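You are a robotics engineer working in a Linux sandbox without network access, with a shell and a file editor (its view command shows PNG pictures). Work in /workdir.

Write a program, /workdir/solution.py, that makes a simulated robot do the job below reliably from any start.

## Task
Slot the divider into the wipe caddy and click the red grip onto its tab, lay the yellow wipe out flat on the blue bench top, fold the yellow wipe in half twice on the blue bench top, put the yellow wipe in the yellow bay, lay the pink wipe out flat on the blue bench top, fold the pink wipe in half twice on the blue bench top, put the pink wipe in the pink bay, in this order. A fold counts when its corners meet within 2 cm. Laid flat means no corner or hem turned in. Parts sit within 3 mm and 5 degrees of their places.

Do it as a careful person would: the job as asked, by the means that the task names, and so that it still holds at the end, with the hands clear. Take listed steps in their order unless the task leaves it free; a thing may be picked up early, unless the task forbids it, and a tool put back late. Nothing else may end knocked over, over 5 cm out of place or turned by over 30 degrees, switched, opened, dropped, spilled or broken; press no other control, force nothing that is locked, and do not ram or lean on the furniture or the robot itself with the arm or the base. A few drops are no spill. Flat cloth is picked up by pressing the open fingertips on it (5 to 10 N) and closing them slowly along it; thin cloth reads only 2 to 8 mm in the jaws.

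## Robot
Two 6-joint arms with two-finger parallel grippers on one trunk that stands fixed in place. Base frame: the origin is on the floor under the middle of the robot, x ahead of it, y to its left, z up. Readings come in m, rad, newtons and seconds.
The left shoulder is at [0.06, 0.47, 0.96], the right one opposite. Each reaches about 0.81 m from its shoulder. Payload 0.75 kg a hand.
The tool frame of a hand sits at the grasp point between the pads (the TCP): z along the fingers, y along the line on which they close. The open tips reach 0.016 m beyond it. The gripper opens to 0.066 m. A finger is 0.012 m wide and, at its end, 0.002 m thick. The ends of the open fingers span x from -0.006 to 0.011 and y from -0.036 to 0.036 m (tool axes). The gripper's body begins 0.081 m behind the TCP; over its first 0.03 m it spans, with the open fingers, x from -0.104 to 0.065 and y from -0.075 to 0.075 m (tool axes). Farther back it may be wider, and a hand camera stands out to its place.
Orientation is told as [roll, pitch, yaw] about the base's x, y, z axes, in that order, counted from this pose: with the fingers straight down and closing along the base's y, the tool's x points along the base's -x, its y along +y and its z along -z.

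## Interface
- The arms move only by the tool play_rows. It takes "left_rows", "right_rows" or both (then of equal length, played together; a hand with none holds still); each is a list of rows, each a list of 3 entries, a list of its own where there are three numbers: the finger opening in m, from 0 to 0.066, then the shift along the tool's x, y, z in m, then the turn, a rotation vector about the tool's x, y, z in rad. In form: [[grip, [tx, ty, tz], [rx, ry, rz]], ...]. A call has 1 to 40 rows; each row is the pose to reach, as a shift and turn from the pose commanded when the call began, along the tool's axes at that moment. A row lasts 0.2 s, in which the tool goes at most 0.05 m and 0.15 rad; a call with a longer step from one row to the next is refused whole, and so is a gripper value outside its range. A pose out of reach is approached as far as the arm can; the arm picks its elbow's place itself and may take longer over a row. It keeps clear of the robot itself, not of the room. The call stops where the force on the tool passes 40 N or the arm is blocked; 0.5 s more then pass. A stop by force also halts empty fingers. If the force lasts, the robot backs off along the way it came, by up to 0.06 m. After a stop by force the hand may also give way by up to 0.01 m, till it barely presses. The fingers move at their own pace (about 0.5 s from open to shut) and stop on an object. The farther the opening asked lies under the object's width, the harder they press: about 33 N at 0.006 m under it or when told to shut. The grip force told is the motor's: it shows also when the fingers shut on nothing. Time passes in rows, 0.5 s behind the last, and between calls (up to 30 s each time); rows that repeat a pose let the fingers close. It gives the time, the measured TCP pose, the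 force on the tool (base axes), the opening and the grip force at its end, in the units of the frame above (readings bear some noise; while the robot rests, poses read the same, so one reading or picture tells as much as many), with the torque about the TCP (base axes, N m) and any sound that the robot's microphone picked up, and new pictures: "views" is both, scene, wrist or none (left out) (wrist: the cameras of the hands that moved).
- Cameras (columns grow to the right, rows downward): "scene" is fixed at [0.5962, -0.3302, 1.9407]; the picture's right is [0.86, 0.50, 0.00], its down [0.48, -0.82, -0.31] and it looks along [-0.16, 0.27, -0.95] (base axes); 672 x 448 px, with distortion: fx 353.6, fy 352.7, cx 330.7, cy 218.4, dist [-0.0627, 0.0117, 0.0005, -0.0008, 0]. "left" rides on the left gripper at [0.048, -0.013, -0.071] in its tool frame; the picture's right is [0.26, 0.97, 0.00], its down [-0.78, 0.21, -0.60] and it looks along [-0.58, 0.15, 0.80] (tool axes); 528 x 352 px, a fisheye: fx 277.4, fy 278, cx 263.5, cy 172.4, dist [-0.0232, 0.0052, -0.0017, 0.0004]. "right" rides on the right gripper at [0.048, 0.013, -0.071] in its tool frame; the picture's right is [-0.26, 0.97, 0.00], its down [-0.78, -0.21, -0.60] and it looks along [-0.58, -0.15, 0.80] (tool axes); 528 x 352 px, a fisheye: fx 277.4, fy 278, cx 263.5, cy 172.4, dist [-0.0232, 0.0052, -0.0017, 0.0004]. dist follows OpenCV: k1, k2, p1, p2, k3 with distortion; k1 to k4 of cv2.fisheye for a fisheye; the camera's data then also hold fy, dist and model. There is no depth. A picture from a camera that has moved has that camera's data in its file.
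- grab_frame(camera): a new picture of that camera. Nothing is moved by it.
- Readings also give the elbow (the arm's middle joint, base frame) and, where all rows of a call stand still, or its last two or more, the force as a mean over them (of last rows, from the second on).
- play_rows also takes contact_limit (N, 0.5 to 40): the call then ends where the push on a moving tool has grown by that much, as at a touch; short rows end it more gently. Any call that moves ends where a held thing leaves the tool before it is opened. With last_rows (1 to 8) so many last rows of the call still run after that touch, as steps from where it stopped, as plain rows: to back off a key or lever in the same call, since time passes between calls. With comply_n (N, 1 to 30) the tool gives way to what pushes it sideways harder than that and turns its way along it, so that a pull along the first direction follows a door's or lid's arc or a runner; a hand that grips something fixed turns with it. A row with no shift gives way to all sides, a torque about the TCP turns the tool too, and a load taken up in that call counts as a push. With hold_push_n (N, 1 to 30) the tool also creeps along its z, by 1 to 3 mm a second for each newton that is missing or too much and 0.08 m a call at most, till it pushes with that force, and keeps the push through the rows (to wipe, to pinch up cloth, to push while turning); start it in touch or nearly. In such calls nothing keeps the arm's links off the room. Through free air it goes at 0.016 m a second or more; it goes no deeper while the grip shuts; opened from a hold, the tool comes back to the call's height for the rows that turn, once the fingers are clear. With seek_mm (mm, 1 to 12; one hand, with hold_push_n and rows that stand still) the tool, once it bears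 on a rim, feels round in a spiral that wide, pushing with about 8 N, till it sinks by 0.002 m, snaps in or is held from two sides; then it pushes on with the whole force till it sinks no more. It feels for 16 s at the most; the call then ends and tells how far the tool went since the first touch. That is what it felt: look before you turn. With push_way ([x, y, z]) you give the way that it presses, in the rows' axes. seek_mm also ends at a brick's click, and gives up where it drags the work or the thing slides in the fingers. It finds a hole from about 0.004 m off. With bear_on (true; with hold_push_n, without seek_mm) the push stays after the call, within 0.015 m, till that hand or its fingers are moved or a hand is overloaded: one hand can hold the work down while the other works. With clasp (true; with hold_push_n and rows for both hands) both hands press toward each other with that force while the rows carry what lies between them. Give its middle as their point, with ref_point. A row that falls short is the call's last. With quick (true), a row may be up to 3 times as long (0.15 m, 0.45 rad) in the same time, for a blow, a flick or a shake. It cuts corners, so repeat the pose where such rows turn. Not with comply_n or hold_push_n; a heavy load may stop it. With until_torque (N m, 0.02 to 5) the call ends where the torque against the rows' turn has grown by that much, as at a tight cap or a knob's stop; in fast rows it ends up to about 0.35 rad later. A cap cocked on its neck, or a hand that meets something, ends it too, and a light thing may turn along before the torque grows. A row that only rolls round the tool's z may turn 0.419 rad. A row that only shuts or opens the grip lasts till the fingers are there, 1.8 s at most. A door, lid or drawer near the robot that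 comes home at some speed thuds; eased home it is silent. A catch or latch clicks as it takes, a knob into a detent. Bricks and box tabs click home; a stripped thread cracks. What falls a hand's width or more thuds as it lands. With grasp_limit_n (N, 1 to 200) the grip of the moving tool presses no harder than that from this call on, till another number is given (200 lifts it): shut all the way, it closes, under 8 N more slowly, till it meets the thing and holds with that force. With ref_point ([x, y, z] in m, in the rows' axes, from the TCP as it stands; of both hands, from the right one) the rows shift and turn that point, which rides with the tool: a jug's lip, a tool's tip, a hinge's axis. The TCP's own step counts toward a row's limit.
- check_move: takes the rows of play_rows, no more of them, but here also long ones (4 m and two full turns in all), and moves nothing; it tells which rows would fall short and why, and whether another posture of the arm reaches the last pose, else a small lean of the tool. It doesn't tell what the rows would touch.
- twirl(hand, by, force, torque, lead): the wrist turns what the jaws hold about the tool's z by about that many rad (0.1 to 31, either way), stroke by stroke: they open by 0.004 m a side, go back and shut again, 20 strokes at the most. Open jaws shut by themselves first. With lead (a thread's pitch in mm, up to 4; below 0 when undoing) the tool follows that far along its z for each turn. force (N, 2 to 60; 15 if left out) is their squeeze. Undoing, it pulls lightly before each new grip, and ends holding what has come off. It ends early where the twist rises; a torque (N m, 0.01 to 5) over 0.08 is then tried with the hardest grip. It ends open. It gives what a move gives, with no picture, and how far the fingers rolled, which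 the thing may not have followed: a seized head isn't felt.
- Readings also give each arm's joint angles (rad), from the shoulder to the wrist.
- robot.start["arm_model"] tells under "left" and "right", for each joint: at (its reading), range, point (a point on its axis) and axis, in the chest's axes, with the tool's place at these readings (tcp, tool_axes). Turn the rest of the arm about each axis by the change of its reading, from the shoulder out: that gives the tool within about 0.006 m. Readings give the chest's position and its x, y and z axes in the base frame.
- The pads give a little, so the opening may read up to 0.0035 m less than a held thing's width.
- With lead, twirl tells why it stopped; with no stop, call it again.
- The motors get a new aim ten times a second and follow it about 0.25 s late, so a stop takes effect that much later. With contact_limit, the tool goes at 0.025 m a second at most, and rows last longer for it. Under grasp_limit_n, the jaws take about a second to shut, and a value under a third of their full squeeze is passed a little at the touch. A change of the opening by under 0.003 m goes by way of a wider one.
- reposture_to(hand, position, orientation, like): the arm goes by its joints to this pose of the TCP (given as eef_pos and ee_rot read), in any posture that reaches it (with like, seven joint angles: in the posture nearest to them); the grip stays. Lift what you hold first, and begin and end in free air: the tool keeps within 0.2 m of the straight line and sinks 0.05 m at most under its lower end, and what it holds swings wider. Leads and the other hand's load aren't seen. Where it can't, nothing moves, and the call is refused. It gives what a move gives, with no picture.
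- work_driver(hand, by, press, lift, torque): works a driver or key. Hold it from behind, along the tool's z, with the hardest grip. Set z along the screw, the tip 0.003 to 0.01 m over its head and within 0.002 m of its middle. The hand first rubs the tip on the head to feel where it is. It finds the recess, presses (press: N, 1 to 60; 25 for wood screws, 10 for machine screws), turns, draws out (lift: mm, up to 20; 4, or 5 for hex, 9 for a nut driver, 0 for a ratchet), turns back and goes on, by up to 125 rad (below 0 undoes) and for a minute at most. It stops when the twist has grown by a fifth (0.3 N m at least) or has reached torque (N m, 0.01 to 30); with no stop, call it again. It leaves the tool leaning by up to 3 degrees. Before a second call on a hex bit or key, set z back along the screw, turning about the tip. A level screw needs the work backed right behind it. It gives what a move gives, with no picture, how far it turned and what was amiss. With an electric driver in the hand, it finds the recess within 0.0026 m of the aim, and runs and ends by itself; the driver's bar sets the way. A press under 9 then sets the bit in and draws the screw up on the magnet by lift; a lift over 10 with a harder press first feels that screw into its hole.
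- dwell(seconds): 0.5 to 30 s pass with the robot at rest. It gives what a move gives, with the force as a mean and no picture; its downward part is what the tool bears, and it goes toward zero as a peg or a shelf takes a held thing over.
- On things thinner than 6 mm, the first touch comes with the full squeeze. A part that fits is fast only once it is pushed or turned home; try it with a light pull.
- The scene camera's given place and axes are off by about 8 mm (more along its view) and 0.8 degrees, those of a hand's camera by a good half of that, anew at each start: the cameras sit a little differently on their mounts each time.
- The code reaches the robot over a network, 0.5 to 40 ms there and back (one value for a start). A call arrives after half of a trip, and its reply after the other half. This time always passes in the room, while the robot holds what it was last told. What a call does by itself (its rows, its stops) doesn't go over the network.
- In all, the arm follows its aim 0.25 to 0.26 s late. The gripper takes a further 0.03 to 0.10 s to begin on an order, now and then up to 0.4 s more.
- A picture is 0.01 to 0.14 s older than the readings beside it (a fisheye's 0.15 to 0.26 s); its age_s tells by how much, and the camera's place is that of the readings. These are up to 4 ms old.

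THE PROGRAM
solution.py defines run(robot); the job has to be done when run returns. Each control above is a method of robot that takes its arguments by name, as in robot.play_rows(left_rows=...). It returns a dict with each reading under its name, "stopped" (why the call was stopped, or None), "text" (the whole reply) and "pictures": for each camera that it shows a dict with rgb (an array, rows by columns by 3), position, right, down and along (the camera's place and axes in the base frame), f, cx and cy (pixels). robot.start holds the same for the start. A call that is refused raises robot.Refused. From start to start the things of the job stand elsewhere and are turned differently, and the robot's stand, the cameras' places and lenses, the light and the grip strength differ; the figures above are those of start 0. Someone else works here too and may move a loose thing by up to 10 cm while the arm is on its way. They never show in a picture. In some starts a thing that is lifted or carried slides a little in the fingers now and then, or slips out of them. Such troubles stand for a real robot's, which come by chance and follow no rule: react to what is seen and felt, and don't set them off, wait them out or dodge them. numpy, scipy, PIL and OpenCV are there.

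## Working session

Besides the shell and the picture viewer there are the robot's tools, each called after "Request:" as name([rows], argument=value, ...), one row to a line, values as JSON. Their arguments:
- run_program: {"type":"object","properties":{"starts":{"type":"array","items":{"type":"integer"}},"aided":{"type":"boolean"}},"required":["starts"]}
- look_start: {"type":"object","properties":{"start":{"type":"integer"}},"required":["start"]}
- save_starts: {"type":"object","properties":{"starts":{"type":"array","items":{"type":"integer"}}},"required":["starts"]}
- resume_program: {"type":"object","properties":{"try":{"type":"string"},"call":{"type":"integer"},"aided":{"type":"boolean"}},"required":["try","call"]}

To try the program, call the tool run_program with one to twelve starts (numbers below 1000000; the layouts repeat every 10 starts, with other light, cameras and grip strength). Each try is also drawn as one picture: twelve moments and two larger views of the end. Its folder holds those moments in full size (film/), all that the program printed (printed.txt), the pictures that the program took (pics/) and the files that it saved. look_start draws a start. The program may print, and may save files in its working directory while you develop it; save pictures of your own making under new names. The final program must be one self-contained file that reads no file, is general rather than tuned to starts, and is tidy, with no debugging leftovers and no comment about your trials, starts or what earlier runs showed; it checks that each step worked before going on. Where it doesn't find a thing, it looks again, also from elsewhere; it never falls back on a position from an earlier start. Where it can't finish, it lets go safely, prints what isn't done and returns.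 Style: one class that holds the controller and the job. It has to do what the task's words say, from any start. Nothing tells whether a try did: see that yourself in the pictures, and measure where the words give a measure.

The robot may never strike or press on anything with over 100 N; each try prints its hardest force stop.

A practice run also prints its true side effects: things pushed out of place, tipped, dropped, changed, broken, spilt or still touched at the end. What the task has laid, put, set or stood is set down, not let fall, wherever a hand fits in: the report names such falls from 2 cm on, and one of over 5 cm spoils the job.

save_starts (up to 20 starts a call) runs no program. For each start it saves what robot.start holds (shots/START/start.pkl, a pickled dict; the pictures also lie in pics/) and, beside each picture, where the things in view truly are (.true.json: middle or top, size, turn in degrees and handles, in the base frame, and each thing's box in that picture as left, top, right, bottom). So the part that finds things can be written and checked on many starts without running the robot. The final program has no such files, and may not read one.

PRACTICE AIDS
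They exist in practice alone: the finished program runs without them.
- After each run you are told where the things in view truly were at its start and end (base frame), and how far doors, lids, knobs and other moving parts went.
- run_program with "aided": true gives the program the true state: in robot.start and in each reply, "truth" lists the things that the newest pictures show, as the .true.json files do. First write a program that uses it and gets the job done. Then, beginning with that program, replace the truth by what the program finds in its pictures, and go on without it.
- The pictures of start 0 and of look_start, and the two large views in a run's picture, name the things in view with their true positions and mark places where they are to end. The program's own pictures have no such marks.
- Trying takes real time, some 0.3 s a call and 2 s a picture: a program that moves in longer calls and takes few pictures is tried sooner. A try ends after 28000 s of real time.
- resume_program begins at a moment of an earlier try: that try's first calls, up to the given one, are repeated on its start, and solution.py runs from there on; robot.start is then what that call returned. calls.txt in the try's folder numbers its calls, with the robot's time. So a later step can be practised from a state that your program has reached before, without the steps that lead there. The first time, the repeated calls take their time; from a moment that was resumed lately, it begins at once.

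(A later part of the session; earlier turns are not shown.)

```bash
cd /workdir && cat dev/geo.py dev/vis.py dev/shape.py
```

```text
# ---------------------------------------------------------------- geometry

def unit(v):
    v = np.asarray(v, float)
    return v / max(np.linalg.norm(v), 1e-12)


def wrap(angle, period=2 * np.pi):
    return (angle + period / 2) % period - period / 2


def heading(v):
    return float(np.arctan2(v[1], v[0]))


def way(angle):
    return np.array([np.cos(angle), np.sin(angle), 0.0])


def at(xy, z):
    return np.array([xy[0], xy[1], z], float)


def between(rows, steps):
    """Rows of a table at fractional indices."""
    return np.stack([np.interp(steps, np.arange(len(rows)), column) for column in np.transpose(rows)], -1)


def turn(vector):
    return cv2.Rodrigues(np.asarray(vector, float))[0]


def turn_of(matrix):
    return Rotation.from_matrix(matrix).as_rotvec()


def rot_z(a):
    c, s = np.cos(a), np.sin(a)
    return np.array([[c, -s, 0], [s, c, 0], [0, 0, 1.0]])


def rot_y(a):
    c, s = np.cos(a), np.sin(a)
    return np.array([[c, 0, s], [0, 1.0, 0], [-s, 0, c]])


def attitude(yaw, lean=0.0, toward=None):
    """Tool axes: turned by yaw, the fingertips leaning from straight down toward a heading."""
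    toward = yaw if toward is None else toward
    return turn(lean * way(toward - np.pi / 2)) @ rot_z(yaw) @ DOWN


def from_rpy(angles):
    return Rotation.from_euler("xyz", angles).as_matrix() @ DOWN


def to_rpy(axes):
    return Rotation.from_matrix(axes @ DOWN).as_euler("xyz")


def camera_of(picture):
    """A picture's place and axes (columns: right, down, along)."""
    axes = np.column_stack([picture["right"], picture["down"], picture["along"]])
    u, _, vt = np.linalg.svd(axes)
    return np.array(picture["position"], float), u @ vt


def to_pixels(lens, local):
    """Pixels of points that are given in the camera's own axes."""
    local = np.asarray(local, float)
    x, y, z = local[..., 0], local[..., 1], local[..., 2]
    k = lens["dist"]
    if lens["model"] == "fisheye":
        r = np.hypot(x, y) + 1e-12
        t = np.arctan2(r, z)
        t2 = np.minimum(t * t, 2.5)
        scale = t * (1 + t2 * (k[0] + t2 * (k[1] + t2 * (k[2] + t2 * k[3])))) / r
        u, v = x * scale, y * scale
    else:
        z = np.maximum(z, 1e-6)
        x, y = x / z, y / z
        r2 = np.minimum(x * x + y * y, 2.5)
        scale = 1 + r2 * (k[0] + r2 * (k[1] + r2 * k[4]))
        u = x * scale + 2 * k[2] * x * y + k[3] * (r2 + 2 * x * x)
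        v = y * scale + k[2] * (r2 + 2 * y * y) + 2 * k[3] * x * y
    return np.stack([lens["f"] * u + lens["cx"], lens["fy"] * v + lens["cy"]], -1)


def to_rays(lens, pixels):
    """Unit rays of pixels, in the camera's own axes."""
    pixels = np.asarray(pixels, float)
    flat = pixels.reshape(-1, 2)
    k = np.asarray(lens["dist"], float)
    if lens["model"] == "fisheye":
        xy = (flat - [lens["cx"], lens["cy"]]) / [lens["f"], lens["fy"]]
        r = np.linalg.norm(xy, axis=1) + 1e-12
        t = r.copy()
        for _ in range(6):
            t2 = t * t
            t = r / (1 + t2 * (k[0] + t2 * (k[1] + t2 * (k[2] + t2 * k[3]))))
        rays = np.column_stack([xy * (np.sin(t) / r)[:, None], np.cos(t)])
    else:
        matrix = np.array([[lens["f"], 0, lens["cx"]], [0, lens["fy"], lens["cy"]], [0, 0, 1.0]])
        xy = cv2.undistortPoints(flat[:, None], matrix, k)[:, 0]
        rays = np.column_stack([xy, np.ones(len(xy))])
        rays /= np.linalg.norm(rays, axis=1, keepdims=True)
    return rays.reshape(pixels.shape[:-1] + (3,))


# ---------------------------------------------------------------- pictures

def make_view(picture):
    """A picture with its camera pose and its colours, balanced on the blue of the bench."""
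    rgb = cv2.GaussianBlur(picture["rgb"].astype(np.float32), (0, 0), 0.6) + 4.0
    u, v = np.log(rgb[..., 0] / rgb[..., 1]), np.log(rgb[..., 2] / rgb[..., 1])
    light = rgb.max(2)
    bench = (v - u > 0.3) & (v - u < 0.95) & (u < -0.08) & (v > 0.1) & (light > 80)
    if bench.sum() > 1500:
        u -= np.clip(np.median(u[bench]) + 0.29, -0.12, 0.12)
        v -= np.clip(np.median(v[bench]) - 0.25, -0.12, 0.12)
    place, axes = camera_of(picture)
    lit = light > 45
    return SimpleNamespace(
        lens=picture, place=place, axes=axes, rgb=rgb, light=light, u=u, v=v,
        blue=lit & (v - u > 0.3) & (u < -0.1) & (v > 0.08),
        yellow=lit & (v < -0.3) & (u > -0.15) & (u < 0.45),
        pink=lit & (u > 0.2) & (v > -0.06) & (v > 0.5 * u - 0.36),
        red=lit & (u > 0.6) & (v < 0.5 * u - 0.36))


def project(view, points):
    return to_pixels(view.lens, (np.asarray(points, float) - view.place) @ view.axes)


def rays(view, pixels):
    return to_rays(view.lens, pixels) @ view.axes.T


def on_plane(view, pixels, z):
    """Where the rays of these pixels meet the level z."""
    d = rays(view, pixels)
    return view.place + d * ((z - view.place[2]) / np.minimum(d[..., 2], -1e-3))[..., None]


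def sample(image, pixels):
    pixels = np.asarray(pixels, np.float32)
    flat = pixels.reshape(-1, 2)
    values = ndimage.map_coordinates(np.asarray(image, np.float32), [flat[:, 1], flat[:, 0]], order=1)
    return values.reshape(pixels.shape[:-1])


def in_frame(view, pixels, margin=4):
    rows, columns = view.light.shape
    u, v = pixels[..., 0], pixels[..., 1]
    return (u > margin) & (u < columns - 1 - margin) & (v > margin) & (v < rows - 1 - margin)


def rectangle(centre, length, width, yaw=0.0):
    """Corners, counter-clockwise, of a level rectangle."""
    signs = np.array([[-1, -1, 0], [1, -1, 0], [1, 1, 0], [-1, 1, 0]])
    return np.asarray(centre, float) + (signs * [length / 2, width / 2, 0]) @ rot_z(yaw).T


def outline(corners, spacing):
    """Points along a polygon, with the direction of the side and the way out at each."""
    points, alongs, outs = [], [], []
    middle = np.mean(corners, 0)
    for a, b in zip(corners, np.roll(corners, -1, 0)):
        count = max(3, int(np.linalg.norm(b - a) / spacing))
        along = unit(b - a)
        out = (a - middle) - along * ((a - middle) @ along)
        points += [a + (b - a) * t for t in (np.arange(count) + 1) / (count + 1)]
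        alongs += [along] * count
        outs += [unit(out)] * count
    return np.array(points), np.array(alongs), np.array(outs)


def find_edges(view, field, inner, outer, points, alongs, outs, reach):
    """Looks across a modelled edge for the place where field falls from inner to outer pixels.

    Gives the indices of the points for which one was found, and its pixel for each."""
    pixels = project(view, points)
    tangent = project(view, points + 0.001 * alongs) - pixels
    normal = tangent[:, ::-1] * [1, -1] / (np.linalg.norm(tangent, axis=1, keepdims=True) + 1e-9)
    normal *= np.sign(np.sum(normal * (project(view, points + 0.001 * outs) - pixels), 1))[:, None]
    steps = np.arange(-reach - 3, reach + 3.1, 0.5)
    line = pixels[:, None] + steps[None, :, None] * normal[:, None]
    values = sample(field, line)
    fall = values[:, 4:-8] - values[:, 8:-4]
    fits = (sample(inner, line[:, :-12]) > 0.5) & (sample(outer, line[:, 12:]) > 0.5) & in_frame(view, line[:, 6:-6])
    best = np.argmax(np.where(fits, fall, -1) * (1 - 0.4 * np.abs(steps[6:-6]) / reach), 1)
    found = np.flatnonzero(fits[np.arange(len(best)), best] & (best > 0) & (best < fall.shape[1] - 1)
                           & ((points - view.place) @ view.axes[:, 2] > 0))
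    left, mid, right = (fall[found, best[found] + k] for k in (-1, 0, 1))
    shift = np.clip((right - left) / (2 * np.maximum(2 * mid - left - right, 1e-6)), -2, 2)
    return found, pixels[found] + (steps[6:-6][best[found]] + 0.5 * shift)[:, None] * normal[found]


def line_misfit(view, place, seen, points, alongs):
    """How many pixels the rays that were seen pass beside their modelled lines."""
    normals = np.cross(points - place, alongs)
    return view.lens["f"] * np.sum(seen * normals, 1) / np.linalg.norm(normals, axis=1)


def map_points(cells, z=BENCH_Z):
    """Base points of map cells (row, column)."""
    xy = MAP_CORNER + np.asarray(cells, float) * CELL
    return np.concatenate([xy, np.full(xy.shape[:-1] + (1,), z)], -1)


def map_cells(points):
    return (np.asarray(points, float)[..., :2] - MAP_CORNER) / CELL


def map_at(image, points):
    return sample(image, map_cells(points)[..., ::-1])


def to_map(view, image, z=BENCH_Z):
    """An image of the view as it lies on the level z, seen from straight above."""
    pixels = project(view, map_points(np.moveaxis(np.indices(MAP_SHAPE), 0, -1), z)).astype(np.float32)
    drawn = cv2.remap(np.asarray(image, np.float32), pixels, None, cv2.INTER_LINEAR)
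    return drawn > 0.5 if image.dtype == bool else drawn


def map_polygon(corners):
    mask = np.zeros(MAP_SHAPE, np.uint8)
    cv2.fillPoly(mask, [np.int32(np.round(map_cells(corners)[:, ::-1]))], 1)
    return mask > 0


def blobs(mask, least):
    """The connected parts of a mask that have at least so many cells, the largest first."""
    _, labels, stats, _ = cv2.connectedComponentsWithStats(np.uint8(mask))
    sizes = stats[1:, cv2.CC_STAT_AREA]
    return [labels == k + 1 for k in np.argsort(-sizes) if sizes[k] >= least]


def disc(radius):
    return cv2.getStructuringElement(cv2.MORPH_ELLIPSE, (2 * radius + 1, 2 * radius + 1))


def grown(mask, radius):
    return cv2.dilate(np.uint8(mask), disc(radius)) > 0


def shrunk(mask, radius):
    return cv2.erode(np.uint8(mask), disc(radius)) > 0


def box_of(points):
    """Middle, length, width and heading of the smallest level rectangle round the points."""
    middle, (a, b), angle = cv2.minAreaRect(np.float32(points[:, :2] * 1000))
    yaw = np.radians(angle) + (0 if a >= b else np.pi / 2)
    return at(np.array(middle) / 1000, points[:, 2].mean()), max(a, b) / 1000, min(a, b) / 1000, wrap(yaw, np.pi)


def pale_of(view, least=100):
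    return (view.light > least) & ~view.blue & ~view.yellow & ~view.pink & ~view.red


# ---------------------------------------------------------------- the bench and the caddy

def find_caddy(view):
    """The caddy's x, y and heading from its two labels, or None."""
    pale = to_map(view, pale_of(view), CADDY_FLOOR)
    labels = {}
    for colour in LABEL_X:
        labels[colour] = []
        for blob in blobs(shrunk(grown(to_map(view, getattr(view, colour), CADDY_FLOOR), 4), 4), 700):
            middle, length, width, _ = box_of(map_points(np.argwhere(blob)))
            if abs(length - LABEL_SIZE[1]) < 0.02 and abs(width - LABEL_SIZE[0]) < 0.015 \
                    and pale[grown(blob, 6) & ~grown(blob, 3)].mean() > 0.7:
                labels[colour].append(middle)
    for yellow in labels["yellow"]:
        for pink in labels["pink"]:
            if abs(np.linalg.norm(pink - yellow) - (LABEL_X["pink"] - LABEL_X["yellow"])) < 0.015:
                return np.r_[(yellow - LABEL_X["yellow"] * unit(pink - yellow))[:2], heading(pink - yellow)]
    return None


def best_rectangle(score, size, yaws, pivot):
    """The x, y and heading of the rectangle of that size with the best mean score on the map, and that mean."""
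    cells = tuple(int(round(side / CELL)) for side in size[::-1])
    best = None
    for yaw in yaws:
        warp = cv2.getRotationMatrix2D(tuple(pivot[::-1]), -np.degrees(yaw), 1.0)
        turned = cv2.warpAffine(np.float32(score), warp, score.shape[::-1])
        _, top, _, where = cv2.minMaxLoc(cv2.boxFilter(turned, -1, cells, borderType=cv2.BORDER_CONSTANT))
        if best is None or top > best[1]:
            best = np.r_[map_points((cv2.invertAffineTransform(warp) @ [*where, 1])[::-1])[:2], yaw], top
    return best


def find_bench(view):
    """The bench top's x, y and heading: the rectangle that covers the blue best."""
    blue = to_map(view, view.blue)
    score = np.where(blue, 1.0, -0.3) * to_map(view, np.ones_like(view.blue))
    return best_rectangle(score, BENCH_SIZE, np.radians(np.arange(-20, 21)), np.argwhere(blobs(blue, 1)[0]).mean(0))[0]


def find_trays(view, bench, caddy):
    """The x, y and heading of each wash tray that is in view, by its shade."""
    z = (BENCH_Z + TRAY_RIM) / 2
    free = map_polygon(outline_of(bench, BENCH_SIZE)) & ~map_polygon(outline_of(caddy, np.add(CADDY_SIZE, 0.04)))
    blue = to_map(view, view.blue, z) | ~free
    cloth = to_map(view, view.yellow | view.pink, z)
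    trays = {}
    for shade, mask in (("white", pale_of(view)), ("black", view.light < 0.5 * np.median(view.light[view.blue]))):
        mask = grown(shrunk(to_map(view, mask, z) & free & ~grown(cloth, 2), 2), 2)
        found = blobs(mask, 800)
        if found:
            score = np.where(mask, 1.0, -1.0 * (blue & ~cloth))
            pose, cover = best_rectangle(score, np.add(TRAY_SIZE, 0.006), np.radians(np.arange(-90, 90, 2)),
                                         np.argwhere(found[0]).mean(0))
            if cover > 0.15:
                trays[shade] = pose
    return trays


def outside(pose, size, points):
    """How far points lie outside the outline of a thing."""
    own = (np.asarray(points, float) - at(pose, 0)) @ rot_z(pose[2])
    return np.linalg.norm(np.maximum(np.abs(own[..., :2]) - np.divide(size, 2), 0), axis=-1)


def apart(pose, other):
    """How far the ends of a thing of the caddy's size lie apart in two poses."""
    return np.linalg.norm((pose - other)[:2]) + CADDY_SIZE[0] / 2 * abs(wrap(pose[2] - other[2]))


def outline_of(pose, size):
    return rectangle(at(pose, BENCH_Z), size[0], size[1], pose[2])


def placed(pose, points):
    """Points of a thing's own frame in the base frame; pose is x, y and heading."""
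    return np.asarray(points, float) @ rot_z(pose[2]).T + at(pose, 0)


def furniture_edges(view, caddy, bench, reach, bench_too=True):
    """Edges of the labels, the caddy's rim and the bench in a view.

    Gives the rays (camera axes), their model lines (own frames) and which belong to the caddy."""
    r, g, b = np.moveaxis(view.rgb, 2, 0)
    pale = pale_of(view)
    groups = [(g - b, view.yellow, pale, True, rectangle([LABEL_X["yellow"], 0, CADDY_FLOOR], *LABEL_SIZE), 0.007),
              (r - g, view.pink, pale, True, rectangle([LABEL_X["pink"], 0, CADDY_FLOOR], *LABEL_SIZE), 0.007),
              (r - b, pale, view.blue, True, rectangle([0, 0, CADDY_RIM], *CADDY_SIZE), 0.012),
              (b - r, view.blue, pale_of(view, 70), False, rectangle([0, 0, BENCH_Z], *BENCH_SIZE), 0.02)]
    parts = []
    for k, (field, inner, outer, on_caddy, corners, spacing) in enumerate(groups if bench_too else groups[:3]):
        pose = caddy if on_caddy else bench
        own, own_alongs, own_outs = outline(corners, spacing)
        points, alongs, outs = placed(pose, own), own_alongs @ rot_z(pose[2]).T, own_outs @ rot_z(pose[2]).T
        found, pixels = find_edges(view, field, inner, outer, points, alongs, outs, reach)
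        skyline = (np.sum((points - view.place) * outs, 1)[found] > 0.01) | (k < 2)
        found, pixels = found[skyline], pixels[skyline]
        parts.append((to_rays(view.lens, pixels), own[found], own_alongs[found], np.full(len(found), on_caddy)))
    return [np.concatenate(part) for part in zip(*parts)]


def furniture_misfit(view, place, axes, caddy, bench, edges):
    seen, own, own_alongs, on_caddy = edges
    points = np.where(on_caddy[:, None], placed(caddy, own), placed(bench, own))
    alongs = np.where(on_caddy[:, None], own_alongs @ rot_z(caddy[2]).T, own_alongs @ rot_z(bench[2]).T)
    return line_misfit(view, place, seen @ axes.T, points, alongs)


def best_turn(view, caddy, bench):
    """The small turn of a camera under which the bench and the labels show their colours best."""
    probes = []
    for mask, pose, corners, step in (
            (view.yellow, caddy, rectangle([LABEL_X["yellow"], 0, CADDY_FLOOR], *LABEL_SIZE), 0.006),
            (view.pink, caddy, rectangle([LABEL_X["pink"], 0, CADDY_FLOOR], *LABEL_SIZE), 0.006),
            (view.blue, bench, rectangle([0, 0, BENCH_Z], *BENCH_SIZE), 0.025)):
        points, _, outs = outline(corners, 2 * step)
        soft = cv2.GaussianBlur(np.float32(mask), (0, 0), 2)
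        probes += [(soft, placed(pose, points + side * step * outs) - view.place, -side) for side in (-1, 1)]

    def score(vector):
        axes = view.axes @ turn(vector)
        return sum(sign * sample(soft, to_pixels(view.lens, points @ axes)).sum() for soft, points, sign in probes)

    best = np.zeros(3)
    for step, count in ((0.025, 4), (0.01, 2)):
        steps = np.arange(-count, count + 1) * step
        best = max((best + [a, b, c] for a in steps for b in steps for c in steps), key=score)
    return turn(best)


def finger_edges(view, mount, reach):
    """Edges of the fully open fingers: the rays (camera axes) and their model lines (tool axes)."""
    lines = []
    for side in (-1, 1):
        for a, b, out in FINGER_EDGES * [1, side, 1]:
            for t in np.linspace(0.12, 0.88, 8):
                lines.append((a + (b - a) * t + [0, side * OPEN / 2, 0], unit(b - a), unit(out)))
    points, alongs, outs = np.moveaxis(np.array(lines), 1, 0)
    in_hand = SimpleNamespace(lens=view.lens, light=view.light, place=mount[0], axes=mount[1])
    found, pixels = find_edges(in_hand, -view.light, view.light < 85, view.light > 95, points, alongs, outs, reach)
    return to_rays(view.lens, pixels), points[found], alongs[found]


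# ---------------------------------------------------------------- the shape of a wipe

def border_of(mask):
    """Evenly spaced points, counter-clockwise, round the largest part of a map mask."""
    cells = max(cv2.findContours(np.uint8(mask), cv2.RETR_EXTERNAL, cv2.CHAIN_APPROX_NONE)[0], key=len)[:, 0, ::-1]
    points = ndimage.gaussian_filter1d(map_points(np.vstack([cells, cells[:1]])), 1.0, axis=0, mode="wrap")
    run = np.r_[0, np.cumsum(np.linalg.norm(np.diff(points, axis=0), axis=1))]
    points = between(points, np.interp(np.arange(0, run[-1], CELL), run, np.arange(len(run))))
    return points if np.cross(points, np.roll(points, -1, 0))[:, 2].sum() > 0 else points[::-1]


def tips_of(mask, arm=14):
    """The pointed places of an outline, counter-clockwise: each with its point, way out and angle."""
    border = border_of(mask)
    back, ahead = (np.roll(border, side * arm, 0) - np.roll(border, side * 3, 0) for side in (1, -1))
    angles = np.arctan2(np.cross(ahead, back)[:, 2], np.sum(ahead * back, 1)) % (2 * np.pi)
    chords = np.linalg.norm(np.roll(border, arm, 0) - np.roll(border, -arm, 0), axis=1) + (angles > np.pi)
    return [SimpleNamespace(point=border[k], index=k, angle=angles[k], out=heading(-unit(back[k]) - unit(ahead[k])))
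            for k in np.flatnonzero((chords == ndimage.minimum_filter1d(chords, arm + 1, mode="wrap")) & (angles < 2.5))]


def quad_of(mask):
    """The four-sided figure that fits an outline best, or None.

    Its corners run counter-clockwise from the near right one. gaps tells how far the outline
    stays from each corner, and bends how far it strays from the side that begins there."""
    border = border_of(mask)
    middle, length, width, yaw = box_of(border)
    corners = rectangle(middle, length, width, yaw)
    corners = np.roll(corners, -np.argmin(corners[:, 0] + corners[:, 1]), 0)
    for _ in range(3):
        sides = np.roll(corners, -1, 0) - corners
        lengths = np.linalg.norm(sides, axis=1)
        along = np.einsum("nkc,kc->nk", border[:, None] - corners, sides) / lengths
        off = np.abs(np.cross(border[:, None] - corners, sides)[..., 2]) / lengths
        owned = (np.argmin(off, 1)[:, None] == np.arange(4)) & (along > 0.028) & (along < lengths - 0.028)
        if owned.sum(0).min() < 15:
            return None
        lines = [cv2.fitLine(np.float32(border[own, :2]), cv2.DIST_L1, 0, 1e-4, 1e-3)[:, 0] for own in owned.T]
        lines = np.array([[dy, -dx, dx * y - dy * x] for dx, dy, x, y in lines], float)
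        meets = np.cross(np.roll(lines, 1, 0), lines)
        if np.abs(meets[:, 2]).min() < 0.5:
            return None
        corners = np.c_[meets[:, :2] / meets[:, 2:], border[:4, 2]]
    return SimpleNamespace(corners=corners, sides=np.linalg.norm(np.roll(corners, -1, 0) - corners, axis=1),
                           gaps=np.linalg.norm(border[:, None] - corners, axis=2).min(0), bends=np.where(owned, off, 0).max(0),
                           outs=[heading(unit(corners[k] - corners[k - 1]) + unit(corners[k] - corners[k - 3])) for k in range(4)])
```

```bash
cd /workdir && cat dev/spread_old.py dev/exp5.py; cat dev/parts.py dev/pvis.py
```

```text
    # ------------------------------------------------------------ holding a wipe

    def wipe_mask(self, view, z=BENCH_Z + 0.002, least=800):
        """Where the wipe covers the level map, or None."""
        mask = to_map(view, getattr(view, self.colour), z) & map_polygon(placed(self.bench, rectangle([0, 0, 0], 0.7, 1.4)))
        mask &= ~map_polygon(placed(self.caddy, rectangle([LABEL_X[self.colour], 0, 0], *np.add(LABEL_SIZE, 0.03))))
        found = blobs(shrunk(grown(mask, 1), 1), least)
        return ndimage.binary_fill_holes(found[0]) if found else None

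    def holds(self, hand):
        return self.grip[hand] == 0 and self.opening(hand) > 0.0007

    def catch_pose(self, hand, corner, out, inset=CATCH_INSET):
        """The pose with one fingertip on a corner of the wipe and the other on the bench beyond it, or None."""
        middle = at(corner, BENCH_Z + 0.0005) + (CATCH_GAP - inset) / 2 * way(out)
        options = []
        for yaw in (out + np.pi / 2, out - np.pi / 2):
            pose = self.stance(hand, middle, yaw, level=True)
            if pose is not None:
                axes = turn(CATCH_TILT * way(out + np.pi / 2)) @ pose[1]
                pose = middle - TIP * axes[:, 2], axes
                others = {OTHER[hand]: self.target(OTHER[hand])}
                room = min(self.clearance({hand: (pose[0] + lift * UP, axes), **others}) for lift in (0, 0.05))
                if room > 0.005:
                    options.append((abs(wrap(yaw - self.bearing(hand, middle))) + 40 * max(0.04 - room, 0), pose))
        return min(options, key=lambda option: option[0])[1] if options else None

    def catch(self, hand, corner, out, inset=CATCH_INSET):
        """Presses the fingertips down across a corner, closes them slowly and lifts it a little."""
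        pose = self.catch_pose(hand, corner, out, inset)
        if pose is None:
            log('no catch pose', hand, corner, out)
            return False
        self.swing({hand: (pose[0] + 0.05 * UP, pose[1])}, grips={hand: OPEN}, floor=BENCH_Z + 0.11)
        self.anchor(hand)
        view = self.look(hand)
        points = map_points(np.argwhere(to_map(view, getattr(view, self.colour), BENCH_Z + 0.002)))
        points = points[np.linalg.norm(points - at(corner, BENCH_Z), axis=1) < 0.022]
        ahead = (points - corner) @ way(out)
        if len(points) < 15 or ahead.max() > 0.018:
            log('corner not there', len(points))
            return False
        seen = points[ahead > ahead.max() - 0.003].mean(0) + 0.002 * way(out)
        log('catch', hand, 'scene->wrist', (1000 * (seen - corner)[:2]).round(0), 'truth', nearest(self, seen))
        pose = self.catch_pose(hand, seen, out, inset) or pose
        self.glide({hand: [(pose[0] + 0.03 * UP, pose[1]), pose]}, grips={hand: inset + CATCH_GAP}, speed=0.06)
        self.play({hand: [self.goal[hand]] * 2}, pushes={hand: [PINCH_PUSH / 2, PINCH_PUSH]}, hold=1)
        self.set_grip({hand: 0.0}, rows=4)
        self.move(hand, pose[0] + 0.035 * UP, speed=0.06)
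        self.inward[hand] = wrap(out + np.pi - self.yaw(hand))
        log('caught', self.opening(hand))
        return self.holds(hand)

    def grab_heap(self, hand, mask):
        """Takes the wipe where it is thickest."""
        depth = cv2.distanceTransform(np.uint8(mask), cv2.DIST_L2, 5)
        point = map_points(np.unravel_index(np.argmax(depth), depth.shape), BENCH_Z + 0.012)
        position, axes = self.stance(hand, point, self.bearing(hand, point))
        self.swing({hand: (position + 0.1 * UP, axes)}, grips={hand: 0.05})
        self.move(hand, position, speed=0.1)
        self.set_grip({hand: 0.0}, rows=3)
        self.shift(hand, 0.1 * UP)
        self.inward[hand] = None
        log('heap', self.opening(hand))
        return self.holds(hand)

    def let_go(self, hands, width=0.035):
        self.set_grip(dict.fromkeys(hands, width), rows=4)
        self.carry({hand: [np.r_[self.tip(hand) + 0.07 * UP, self.yaw(hand)]] for hand in hands})

    def hang_length(self, hand):
        """How far the wipe hangs below a hand, as the other hand's camera sees it."""
        other, top = OTHER[hand], self.tip(hand)
        axes = attitude(self.bearing(other, top), 1.1)
        self.swing({other: (top - 0.23 * UP + axes @ [0.05, 0, -0.24], axes)}, grips={other: OPEN}, hold=2)
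        view = self.look(other)
        found = blobs(getattr(view, self.colour), 1500)
        self.park([other])
        if not found:
            return None
        seen = rays(view, np.argwhere(found[0])[:, ::-1])
        ahead = unit((top - view.place) * [1, 1, 0])
        return top[2] - view.place[2] - np.percentile(seen[:, 2] / (seen @ ahead), 0.05) * ((top - view.place) @ ahead)

    def farthest_tip(self, held):
        """The tip of the wipe's outline that lies farthest from the held points."""
        mask = self.wipe_mask(self.look("scene"))
        tips = [] if mask is None else tips_of(mask)
        tips = [tip for tip in tips if min(np.linalg.norm((tip.point - p)[:2]) for p in held) > 0.1]
        return max(tips, default=None,
                   key=lambda tip: min(np.linalg.norm((tip.point - p)[:2]) for p in held) - 0.03 * abs(tip.angle - np.pi / 2))

    def trail_by_one(self, hand):
        """Lifts the wipe with one hand and draws it out across the bench, so that its lowest corner trails."""
        top = at(self.shoulder[hand] + [0.26, -0.30 * SIDE[hand], 0], BENCH_Z + 0.47)
        yaw = self.bearing(hand, top)
        self.carry({hand: [np.r_[at(self.tip(hand), top[2] - 0.1), self.yaw(hand)], np.r_[top, yaw]]})
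        length = self.hang_length(hand)
        log('length', length, rel(self, hand, truth(self)))
        if length is None:
            return False
        start = self.site + [0.11, -0.12 * SIDE[hand], length]
        run = np.array([[-0.02, 0.04], [0, 0.015], [0.12, -0.03], [0.30, max(0.06 - length, -0.22)]])
        run[3, 0] = 0.09 - run[3, 1]
        route = [np.r_[start + [0, SIDE[hand] * along, rise], yaw] for along, rise in run]
        self.carry({hand: route[:1]}, hold=3)
        self.carry({hand: route[1:]}, speed=0.12)
        return self.holds(hand)

    def pair_marks(self, middle, span, toward):
        """Fingertips and yaws with which the two hands hold an edge across the way toward."""
        marks = {}
        for hand in HANDS:
            inward = heading(way(toward) - [0, SIDE[hand], 0])
            yaw = 0.0 if self.inward[hand] is None else inward - self.inward[hand]
            marks[hand] = np.r_[middle + [0, SIDE[hand] * span / 2, 0], yaw]
        return marks

    def stretch(self, toward):
        """Lifts the wipe with both hands, turns it across the bench and pulls until it is taut. Gives the span."""
        tips = {hand: self.tip(hand) for hand in HANDS}
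        line, centre = (tips["left"] - tips["right"]) * [1, 1, 0], (tips["left"] + tips["right"]) / 2
        span, top = np.linalg.norm(line) - 0.02, self.site + [0.15, 0, 0.32]
        ends = self.pair_marks(top, span, toward)
        routes = {hand: [] for hand in HANDS}
        for t in np.linspace(0, 1, 7)[1:]:
            across = way(heading(line) + t * wrap(np.pi / 2 - heading(line)))
            middle = at(centre + t * (top - centre), centre[2] + np.sqrt(t) * (top - centre)[2])
            for hand in HANDS:
                yaws = [wrap(yaw - self.bearing(hand, top)) for yaw in (self.yaw(hand), ends[hand][3])]
                routes[hand].append(np.r_[middle + SIDE[hand] * span / 2 * across,
                                          self.bearing(hand, top) + yaws[0] + t * (yaws[1] - yaws[0])])
        self.carry(routes)
        while all(self.holds(hand) for hand in HANDS):
            span += 0.015
            self.carry({hand: [mark] for hand, mark in self.pair_marks(top, span, toward).items()})
            ends = [position + TIP * axes[:, 2] for position, axes in map(self.pose, HANDS)]
            reached = np.linalg.norm(ends[0] - ends[1])
            log('span %.3f reached %.4f' % (span, reached), self.reply['left_wrist_force'][1], self.reply['right_wrist_force'][1])
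            if reached < span - 0.009 or span > 1.42 * WIPE:
                return reached
        return None

    def trail_by_both(self, span, toward, longest, shortest, rest):
        """Lays out what hangs between the hands, its lowest part ending toward that heading from them."""
        end = self.site + [0 if toward == 0 else WIPE + 0.04, 0, 0]
        shallow = 0.05 + 2 * (longest - shortest)
        run = [(shortest + shallow + 0.01, longest + 0.03), (shortest + shallow, longest), (shortest - 0.01, shortest - 0.025),
               (0.04, 0.045), (0.008, max(rest, 0.03)), (0.0, rest)]
        marks = [self.pair_marks(end + out * way(toward) + height * UP, span, toward) for out, height in run]
        self.carry({hand: [marks[0][hand]] for hand in HANDS}, hold=4)
        log('hang', (truth(self, 'scene') - end).round(3).tolist())
        self.carry({hand: [mark[hand] for mark in marks[1:]] for hand in HANDS}, speed=0.11, hold=1)
        return all(self.holds(hand) for hand in HANDS)




def run(robot):
    job = start_job(robot, WipeJob)
    if job.caddy is None:
        for h in HANDS: job.anchor(h)
        job.calibrate(job.survey()); checkpoint(job, 'calibrated')
    job.colour = 'yellow'; job.inward = {}
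    job.site = np.array([max(job.bench[0] - 0.275, 0.25), job.bench[1] - 0.035, BENCH_Z])
    job.grab_heap('left', job.wipe_mask(job.look('scene'), BENCH_Z + 0.03))
    job.trail_by_one('left')
    tip = job.farthest_tip([job.tip('left')]); log(tip)
    if not job.catch('right', tip.point, tip.out): return
    span = job.stretch(0.0)
    job.trail_by_both(span - 0.01, 0.0, 0.27, 0.19, 0.05)
    held = [job.tip(h) for h in HANDS]
    job.let_go(['left']); job.park(['left'])
    checkpoint(job, 'second')
    tip = job.farthest_tip(held); log(tip)
    if not job.catch('left', tip.point, tip.out): return
    span = job.stretch(np.pi)
    job.trail_by_both(span - 0.003, np.pi, 0.29, 0.275, 0.004)
    job.let_go(HANDS); job.park()
    state(job, 'laid')
    checkpoint(job, 'laid')

    # ------------------------------------------------------------ the divider and its grip

    def sight_part(self, boxes, pose, seat, spread):
        """The x, y and heading of a standing part, fitted in the right hand's picture; or None."""
        def pose_of(x):
            return placed(pose, [x[0], x[1], seat]), rot_z(pose[2] + x[2])

        self.anchor("right")
        view = self.look("right")
        x, share = fit_part(view, boxes, pose_of, np.array(spread), part_colours(view, boxes))
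        log('sight_part', (1000 * x).round(1), 'share %.2f' % share, 'truth err', part_error(np.r_[pose_of(x)[0][:2], pose[2] + x[2]], boxes))
        return np.r_[pose_of(x)[0][:2], pose[2] + x[2]] if share > 0.35 else None

    def over(self, point, yaw, level):
        """The right hand's pose with the fingertips at a point, turned by yaw or half a turn more."""
        bearing = self.bearing("right", point)
        pose = self.stance("right", point, bearing + wrap(yaw - bearing, np.pi), level)
        if pose is None:
            raise Trouble("the right hand cannot reach")
        return pose

    def take_part(self, boxes, pose, seat, height):
        """Looks at a part from two sides, grips it and lifts it. Gives its pose in the tool's axes, or None."""
        top = seat + boxes[-1, 0, 2] + boxes[-1, 1, 2] / 2
        self.swing({"right": self.over(at(pose, top + 0.085), pose[2] + np.pi / 2, False)}, grips={"right": OPEN})
        first = self.sight_part(boxes, pose, seat, [0.02, 0.02, 0.2])
        if first is None:
            return None
        self.swing({"right": self.over(at(first, top + 0.02), first[2], True)})
        pose = self.sight_part(boxes, first, seat, [0.0007, 0.005, 0.05])
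        if pose is None or np.linalg.norm((pose - first)[:2]) > 0.005:
            self.shift("right", 0.06 * UP)
            return None
        position, axes = self.over(at(pose, seat + height), pose[2], True)
        position, width = position - FINGER_MIDDLE * axes[:, 0], boxes[0, 1, 1]
        self.glide({"right": [(position + 0.03 * UP, axes), (position, axes)]}, grips={"right": width + 0.02}, speed=0.06)
        self.set_grip({"right": 0.0}, rows=3, hold=1)
        position, axes = self.pose("right")
        along = axes.T @ way(pose[2]) * np.sign(axes[:, 1] @ way(pose[2] + np.pi / 2)) * [1, 0, 1]
        held = (at(pose, seat) - position) @ axes * [1, 0, 1], np.column_stack([along, [0, 1, 0], np.cross(along, [0, 1, 0])])
        if self.grips_part(boxes):
            self.shift("right", (CADDY_RIM + 0.02 - seat) * UP, speed=0.08)
        log('taken', self.opening('right'))
        if self.grips_part(boxes):
            return held
        self.release_part(boxes)
        return None

    def grips_part(self, boxes):
        return -0.0033 < self.opening("right") - boxes[0, 1, 1] < 0.002

    def release_part(self, boxes):
        self.set_grip({"right": boxes[0, 1, 1] + 0.022})
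        self.shift("right", 0.07 * UP)

    def bring(self, held, seat, height):
        """Takes a held part to a height over its seat in the caddy. Gives the tool's pose for the seat."""
        for _ in range(3):
            poses = [rot_z(self.caddy[2] + side * np.pi / 2) @ held[1].T for side in (1, -1)]
            poses = [(placed(self.caddy, seat) - axes @ held[0], axes) for axes in poses]
            poses = [pose for pose in poses if self.reaches("right", *pose, 0.006)]
            if not poses:
                raise Trouble("the caddy is out of reach")
            position, axes = poses[0]
            self.move("right", at(self.target("right")[0], max(self.target("right")[0][2], position[2] + height)))
            self.swing({"right": (position + height * UP, axes)})
            self.anchor("right")
            seen = self.fit_caddy(self.look("right"), self.caddy)
            if seen is not None and apart(seen, self.caddy) < 0.007:
                break
            self.survey()
        return position, axes

    def work_in(self, pose, start, end, along, across):
        """Lowers what the right hand holds between two heights over its seat, rubbing it to and fro.

        Gives whether it has come down."""
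        position, axes = pose
        self.move("right", position + start * UP, axes, speed=0.05)
        angles = np.arange(int(round((start - end) / 0.004)) * 4 + 1) * np.pi / 2
        sway = np.column_stack([across * np.sin(0.6 * angles), along * np.sin(angles), np.linspace(start, end, len(angles))])
        self.glide({"right": [(position + rot_z(self.caddy[2]) @ step, axes) for step in [*sway, end * UP]]}, speed=0.04, hold=1)
        log('worked', (self.pose("right")[0][2] - position[2] - end).round(4))
        return self.pose("right")[0][2] < position[2] + end + 0.004

    def press_home(self, pose, force):
        """Presses what the right hand holds onto its seat. Gives how far above it the hand stays."""
        self.move("right", *pose, speed=0.04)
        self.play({"right": [self.goal["right"]] * 3}, pushes={"right": force * np.arange(1, 4) / 3}, hold=1)
        height = self.pose("right")[0][2] - pose[0][2]
        self.play({"right": [self.goal["right"]]})
        log('home', height)
        return height

    def slot_divider(self):
        """Takes the divider from its rest and works it down into the caddy's slots."""
        for _ in range(TRIES):
            pose = find_divider(self.survey(), self.bench, self.caddy)
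            held = None if pose is None else self.take_part(DIVIDER, pose, REST_SEAT, 0.034)
            if held is not None:
                break
        else:
            raise Trouble("the divider could not be picked up")
        for attempt in range(TRIES):
            pose = self.bring(held, CADDY_FLOOR * UP, 0.06)
            show(self, DIVIDER, 'above')
            if not self.grips_part(DIVIDER):
                raise Trouble("the divider has slipped out of the fingers")
            if self.work_in(pose, 0.042, 0.022, 0.003 + 0.001 * attempt, 0.0015 * attempt) and self.press_home(pose, 6) < 0.009:
                position, axes = self.pose("right")
                self.tab = (position + axes @ held[0] - at(self.caddy, 0)) @ rot_z(self.caddy[2])
                self.release_part(DIVIDER)
                return
        raise Trouble("the divider does not go into its slots")

    def click_grip(self):
        """Takes the red grip and presses it onto the divider's tab until it snaps."""
        for attempt in range(2 * TRIES):
            pose = find_grip(self.survey(), self.bench)
            held = None if pose is None else self.take_part(GRIP, pose, BENCH_Z, 0.006)
            for retry in range(0 if held is None else TRIES):
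                pose = self.bring(held, at(self.tab, GRIP_SEAT), 0.035)
                show(self, GRIP, 'above')
                if not self.grips_part(GRIP):
                    break
                self.snapped = False
                if self.work_in(pose, 0.018, 0.006, 0.0015 + 0.001 * retry, 0.001 + 0.001 * retry):
                    self.press_home(pose, 12 + 6 * retry)
                if self.snapped:
                    self.release_part(GRIP)
                    return
            if self.grips_part(GRIP):
                break
        raise Trouble("the red grip has not clicked onto the tab")


# ---------------------------------------------------------------- the divider and its grip

def dark_of(view):
    return view.light < 0.5 * np.median(view.light[view.blue] if view.blue.any() else view.light)


def find_divider(view, bench, caddy):
    """The x, y and heading of the divider, a long pale plate in a black rest, or None."""
    z = REST_SEAT + 0.027
    free = map_polygon(outline_of(bench, BENCH_SIZE)) & ~map_polygon(outline_of(caddy, np.add(CADDY_SIZE, 0.012)))
    free &= ~grown(to_map(view, view.yellow | view.pink, z), 5)
    pale, dark = to_map(view, pale_of(view, 90), z) & free, to_map(view, dark_of(view), z) & free
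    for rest in blobs(shrunk(grown(dark, 5), 5), 250):
        middle, length, width, yaw = box_of(map_points(np.argwhere(rest)))
        if abs(length - REST_SIZE[0]) < 0.025 and width < REST_SIZE[1] + 0.02:
            plate = map_points(np.argwhere(pale & map_polygon(rectangle(middle, 0.22, 0.07, yaw)) & grown(rest, 22)))
            along, aside = ((plate - middle) @ rot_z(yaw))[:, :2].T
            if len(plate) > 60 and np.ptp(along) > 0.1:
                return np.r_[(middle + rot_z(yaw) @ [0, np.median(aside), 0])[:2], yaw]
    return None


def find_grip(view, bench, z=BENCH_Z + GRIP_SIZE[2] / 2):
    """The x, y and heading of the red grip, or None."""
    for blob in blobs(to_map(view, view.red, z) & map_polygon(outline_of(bench, BENCH_SIZE)), 80):
        points = map_points(np.argwhere(blob))
        if len(points) < 900:
            return np.r_[points.mean(0)[:2], heading(np.linalg.eigh(np.cov(points[:, :2].T))[1][:, 1])]
    return None


def silhouette(boxes, eye):
    """Points on the outline of some boxes as seen from eye, with the edge's direction and the way out at each."""
    lines = []
    for middle, size in boxes:
        for along, a, b in (np.roll(np.eye(3), k, 0) for k in range(3)):
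            for one, other in ((a, b), (a, -b), (-a, b), (-a, -b)):
                centre, length = middle + (one + other) * size / 2, along @ size
                if ((eye - centre) @ one > 0) != ((eye - centre) @ other > 0):
                    lines += [(centre + t * length * along, along, unit(one + other))
                              for t in np.linspace(-0.4, 0.4, max(3, int(length / 0.005)))]
    return np.moveaxis(np.array(lines), 1, 0)


def fit_part(view, boxes, pose_of, spread, colours):
    """Fits the numbers x, on which a part's pose depends, to its outline. Gives x and the share of it that was seen."""
    x, share = np.zeros(len(spread)), 0.0
    for reach, scale in ((22, 6), (9, 2.5), (4, 1)):
        position, axes = pose_of(x)
        own, own_alongs, own_outs = silhouette(boxes, (view.place - position) @ axes)
        found, pixels = find_edges(view, *colours, position + own @ axes.T, own_alongs @ axes.T, own_outs @ axes.T, reach)
        if len(found) < 6:
            return x, 0.0
        seen = rays(view, pixels)

        def misfit(x):
            position, axes = pose_of(x)
            errors = line_misfit(view, view.place, seen, position + own[found] @ axes.T, own_alongs[found] @ axes.T) / scale
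            return np.r_[np.sign(errors) * np.sqrt(np.log1p(errors ** 2)), x / spread]

        result = least_squares(misfit, x, x_scale=spread, max_nfev=12)
        x, share = result.x, np.sum(np.abs(result.fun[:len(found)]) < 1) / len(own)
    return x, share


def part_colours(view, boxes):
    """What tells a part from its ground: a field that falls at its outline, the pixels in it and those round it."""
    r, g, b = np.moveaxis(view.rgb, 2, 0)
    if boxes is GRIP:
        return r - g, view.red, ~view.red & (view.light > 60)
    return r, pale_of(view, 90), view.blue | dark_of(view)
```

Request:
resume_program(try="032_start7", call=214, aided=true)

```text
start 7: the program ran to its end; ended at 354 s after 23 calls; force stops 0; side effects: none; picture: runs/034_start7/film.png
truly, at the start (base frame, m): divider middle [0.628, -0.429, 0.779], turned 9.0 degrees; red grip middle [0.444, -0.522, 0.751], turned 74.0 degrees; yellow wipe middle [0.341, 0.409, 0.764], its own corners [[0.316, 0.518, 0.745], [0.33, 0.421, 0.745], [0.439, 0.32, 0.774], [0.283, 0.446, 0.745]], 21% lying open; blue bench top top [0.51, 0.05, 0.74], turned -90.0 degrees; yellow bay top [0.355, -0.25, 0.744], turned -90.0 degrees; pink wipe middle [0.558, 0.413, 0.764], its own corners [[0.588, 0.489, 0.741], [0.534, 0.406, 0.741], [0.537, 0.286, 0.741], [0.667, 0.435, 0.759]], 24% lying open; pink bay top [0.555, -0.25, 0.744], turned -90.0 degrees; white wash tray middle [0.35, 0.426, 0.752], turned -85.0 degrees; black wash tray middle [0.67, 0.303, 0.752], turned -83.0 degrees
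truly, at the end (base frame, m): divider middle [0.628, -0.429, 0.779], turned 9.0 degrees; red grip middle [0.444, -0.522, 0.751], turned 74.0 degrees; yellow wipe middle [0.356, -0.056, 0.746], its own corners [[0.284, -0.115, 0.741], [0.297, -0.111, 0.753], [0.295, -0.141, 0.747], [0.35, -0.049, 0.754]], 27% lying open; blue bench top top [0.51, 0.05, 0.74], turned -90.0 degrees; yellow bay top [0.357, -0.252, 0.744], turned -91.0 degrees; pink wipe middle [0.558, 0.413, 0.764], its own corners [[0.588, 0.489, 0.741], [0.534, 0.406, 0.741], [0.537, 0.286, 0.741], [0.667, 0.435, 0.759]], 24% lying open; pink bay top [0.557, -0.255, 0.744], turned -91.0 degrees; white wash tray middle [0.35, 0.426, 0.752], turned -85.0 degrees
```

```bash
cd /workdir && cat lg.sh; cat dev/multi.py dev/off.py; cat runs/034_start7/log.txt; ls runs/034_start7 runs/034_start7/film runs/034_start7/pics
```

```text
#!/bin/bash
for r in "$@"; do echo "== $r"; sed 's/np.int64//g; s/np.float64//g; s/array//g; s/  */ /g' /workdir/runs/$r/log.txt | grep -v "${V:-zzzz}" | cut -c1-${W:-200}; done
import sys; sys.path.insert(0,'/workdir/dev')
from show import *
# multi.py cols scale cam first[-last] runs... ; rows = runs
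cols,scale,cam=int(sys.argv[1]),float(sys.argv[2]),sys.argv[3]
a,b=(sys.argv[4].split('-')+['99999'])[:2]
ims=[]
for run in sys.argv[5:]:
    for f in sorted(glob.glob('/workdir/runs/%s/dbg/*.pkl'%run),key=lambda f:int(f.split('/')[-1].split('_')[0])):
        n,c=f.split('/')[-1][:-4].split('_',1)
        if c not in cam.split(',') or not int(a)<=int(n)<=int(b): continue
        v=D(f); im=bgr(v).copy()
        if os.environ.get('T'):
            for col in os.environ['T'].split(','):
                t=v.d['truth'].get(col+' wipe')
                for k,p in enumerate(t['own_corners']): cv2.circle(im,tuple(np.int32(project(v,np.array(p))).tolist()),6,[(0,0,255),(0,255,0),(255,0,0),(255,255,255)][k],1)
        if os.environ.get('C'):
            x0,x1,y0,y1=map(int,os.environ['C'].split(',')); im=im[y0:y1,x0:x1].copy()
        if os.environ.get('F'): im=im[::-1,::-1].copy()
        text(im,run.split('start')[1]+':'+n); ims.append(im)
mont(ims,cols,'/workdir/v/m.png',scale)
import sys; sys.path.insert(0,'/workdir/dev')
from show import *
exec(open('/workdir/solution.py').read())
def log(*a): print(*a)
def J(ck):
    job=WipeJob.__new__(WipeJob); job.__dict__.update(pickle.load(open('/workdir/runs/'+ck+'.pkl','rb'))[1]); return job
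[0 321s 0r] resumed ['/workdir/runs/032_start7/ck_217.pkl'] (np.float64(0.00019999999999997797), '/workdir/runs/032_start7/ck_217.pkl')
[218 321s 1r] STATE strip [[0.279, -0.128, 0.741], [0.292, -0.123, 0.754], [0.283, 0.157, 0.746], [0.283, 0.161, 0.746]] open 0.52 top 0.754 sides [0.289 0.019 0.28  0.004]
[219 321s 2r] QUAD ([[0.275, -0.133], [0.421, -0.138], [0.424, 0.164], [0.28, 0.156]], 'sides', array([146., 302., 145., 289.]), 'gaps', array([9., 4., 6., 2.]), 'bends', array([2., 2., 2., 2.]))
[219 321s 2r] room 0.08418519435439074 [np.float64(0.08)]
[223 332s 17r] corner left [-5.  4. 20.] share 0.43 truth (np.int64(3), array([8., 1., 6.]))
[225 334s 20r] down left [ 0.6  0.3 -0.1] 0.001
[228 337s 29r] pinched left 0.0036 [[-69, -247, -15], [-57, -242, -2], [-47, 25, 2], [-51, 26, -6]]
[230 341s 39r] corner left [ 0. 14. -5.] share 0.15 truth (np.int64(0), array([7., 5., 1.]))
[232 344s 52r] laid [[-66, -17, -11], [-52, -12, 1], [-52, 0, 31], [-2, 56, 7]]
[239 354s 67r] STATE pack [[0.284, -0.115, 0.741], [0.297, -0.111, 0.753], [0.295, -0.141, 0.747], [0.35, -0.049, 0.754]] open 0.27 top 0.77 sides [0.094 0.018 0.031 0.107]
[240 354s 68r] QUAD ([[0.282, -0.144], [0.425, -0.129], [0.428, 0.011], [0.276, 0.032]], 'sides', array([144., 140., 153., 175.]), 'gaps', array([13.,  9.,  5., 10.]), 'bends', array([8., 1., 3., 3.]))
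[240 354s 68r] CHECKPOINT pack
runs/034_start7:
calls.txt
ck_240.pkl
dbg
film
film.png
log.txt
pics
plays.pkl
printed.txt
solution.py

runs/034_start7/film:
00_289s.png
01_306s.png
02_306s.png
03_321s.png
04_321s.png
05_321s.png
06_321s.png
07_341s.png
08_354s.png
09_354s.png
10_354s.png
11_354s.png

runs/034_start7/pics:
253_scene.json
253_scene.png
254_scene.json
254_scene.png
255_scene.json
255_scene.png
259_left.json
259_left.png
264_left.json
264_left.png
267_left.json
267_left.png
269_left.json
269_left.png
274_left.json
274_left.png
276_scene.json
276_scene.png
277_scene.json
277_scene.png
```

View /workdir/runs/034_start7/film.png

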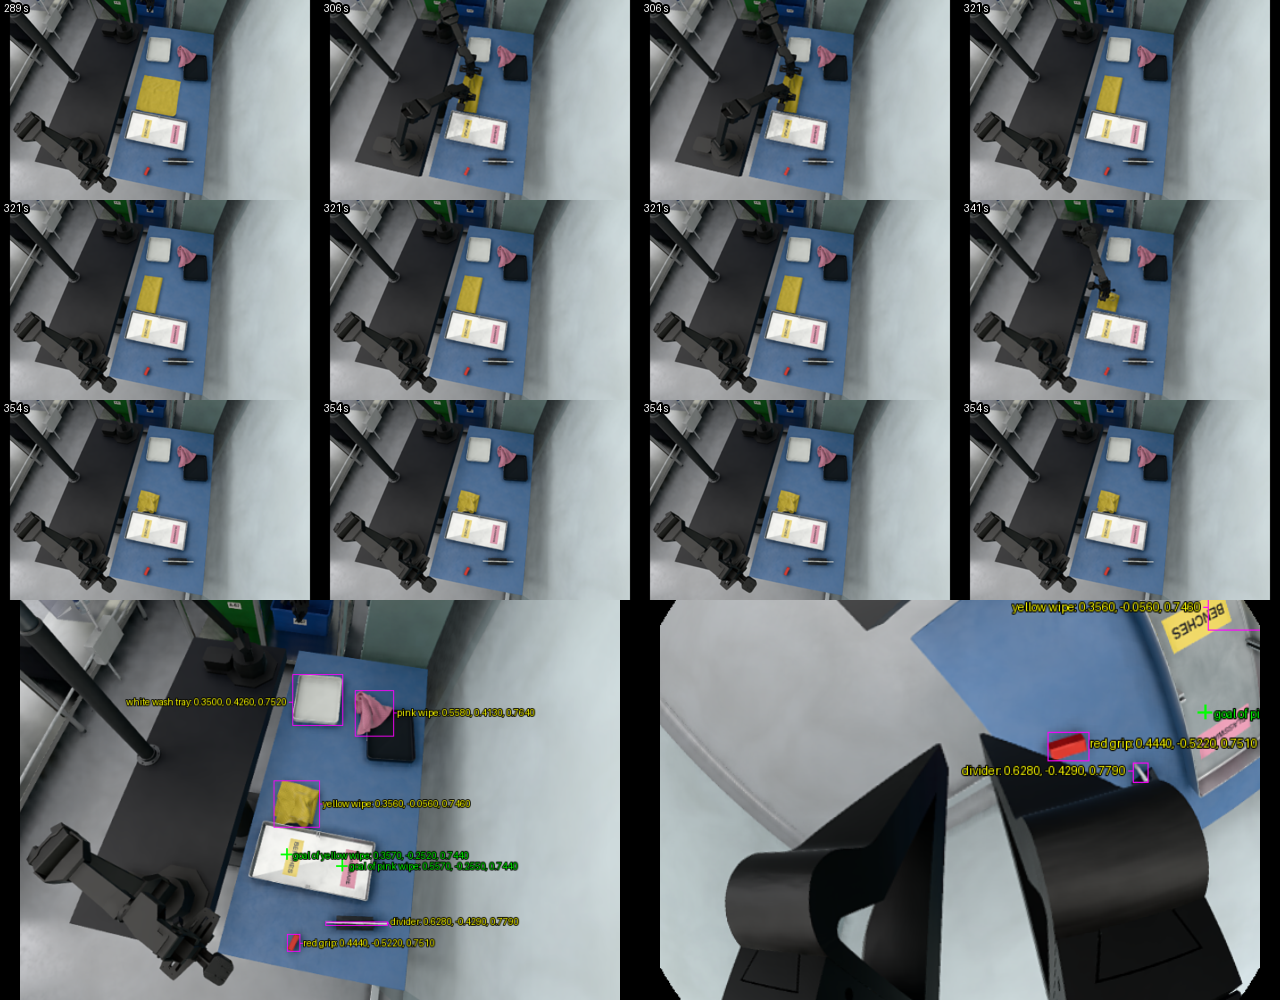

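```bash
cd /workdir && F=1 T=yellow python3 dev/multi.py 3 0.9 left 0 034_start7
```

```text
(no output)
```

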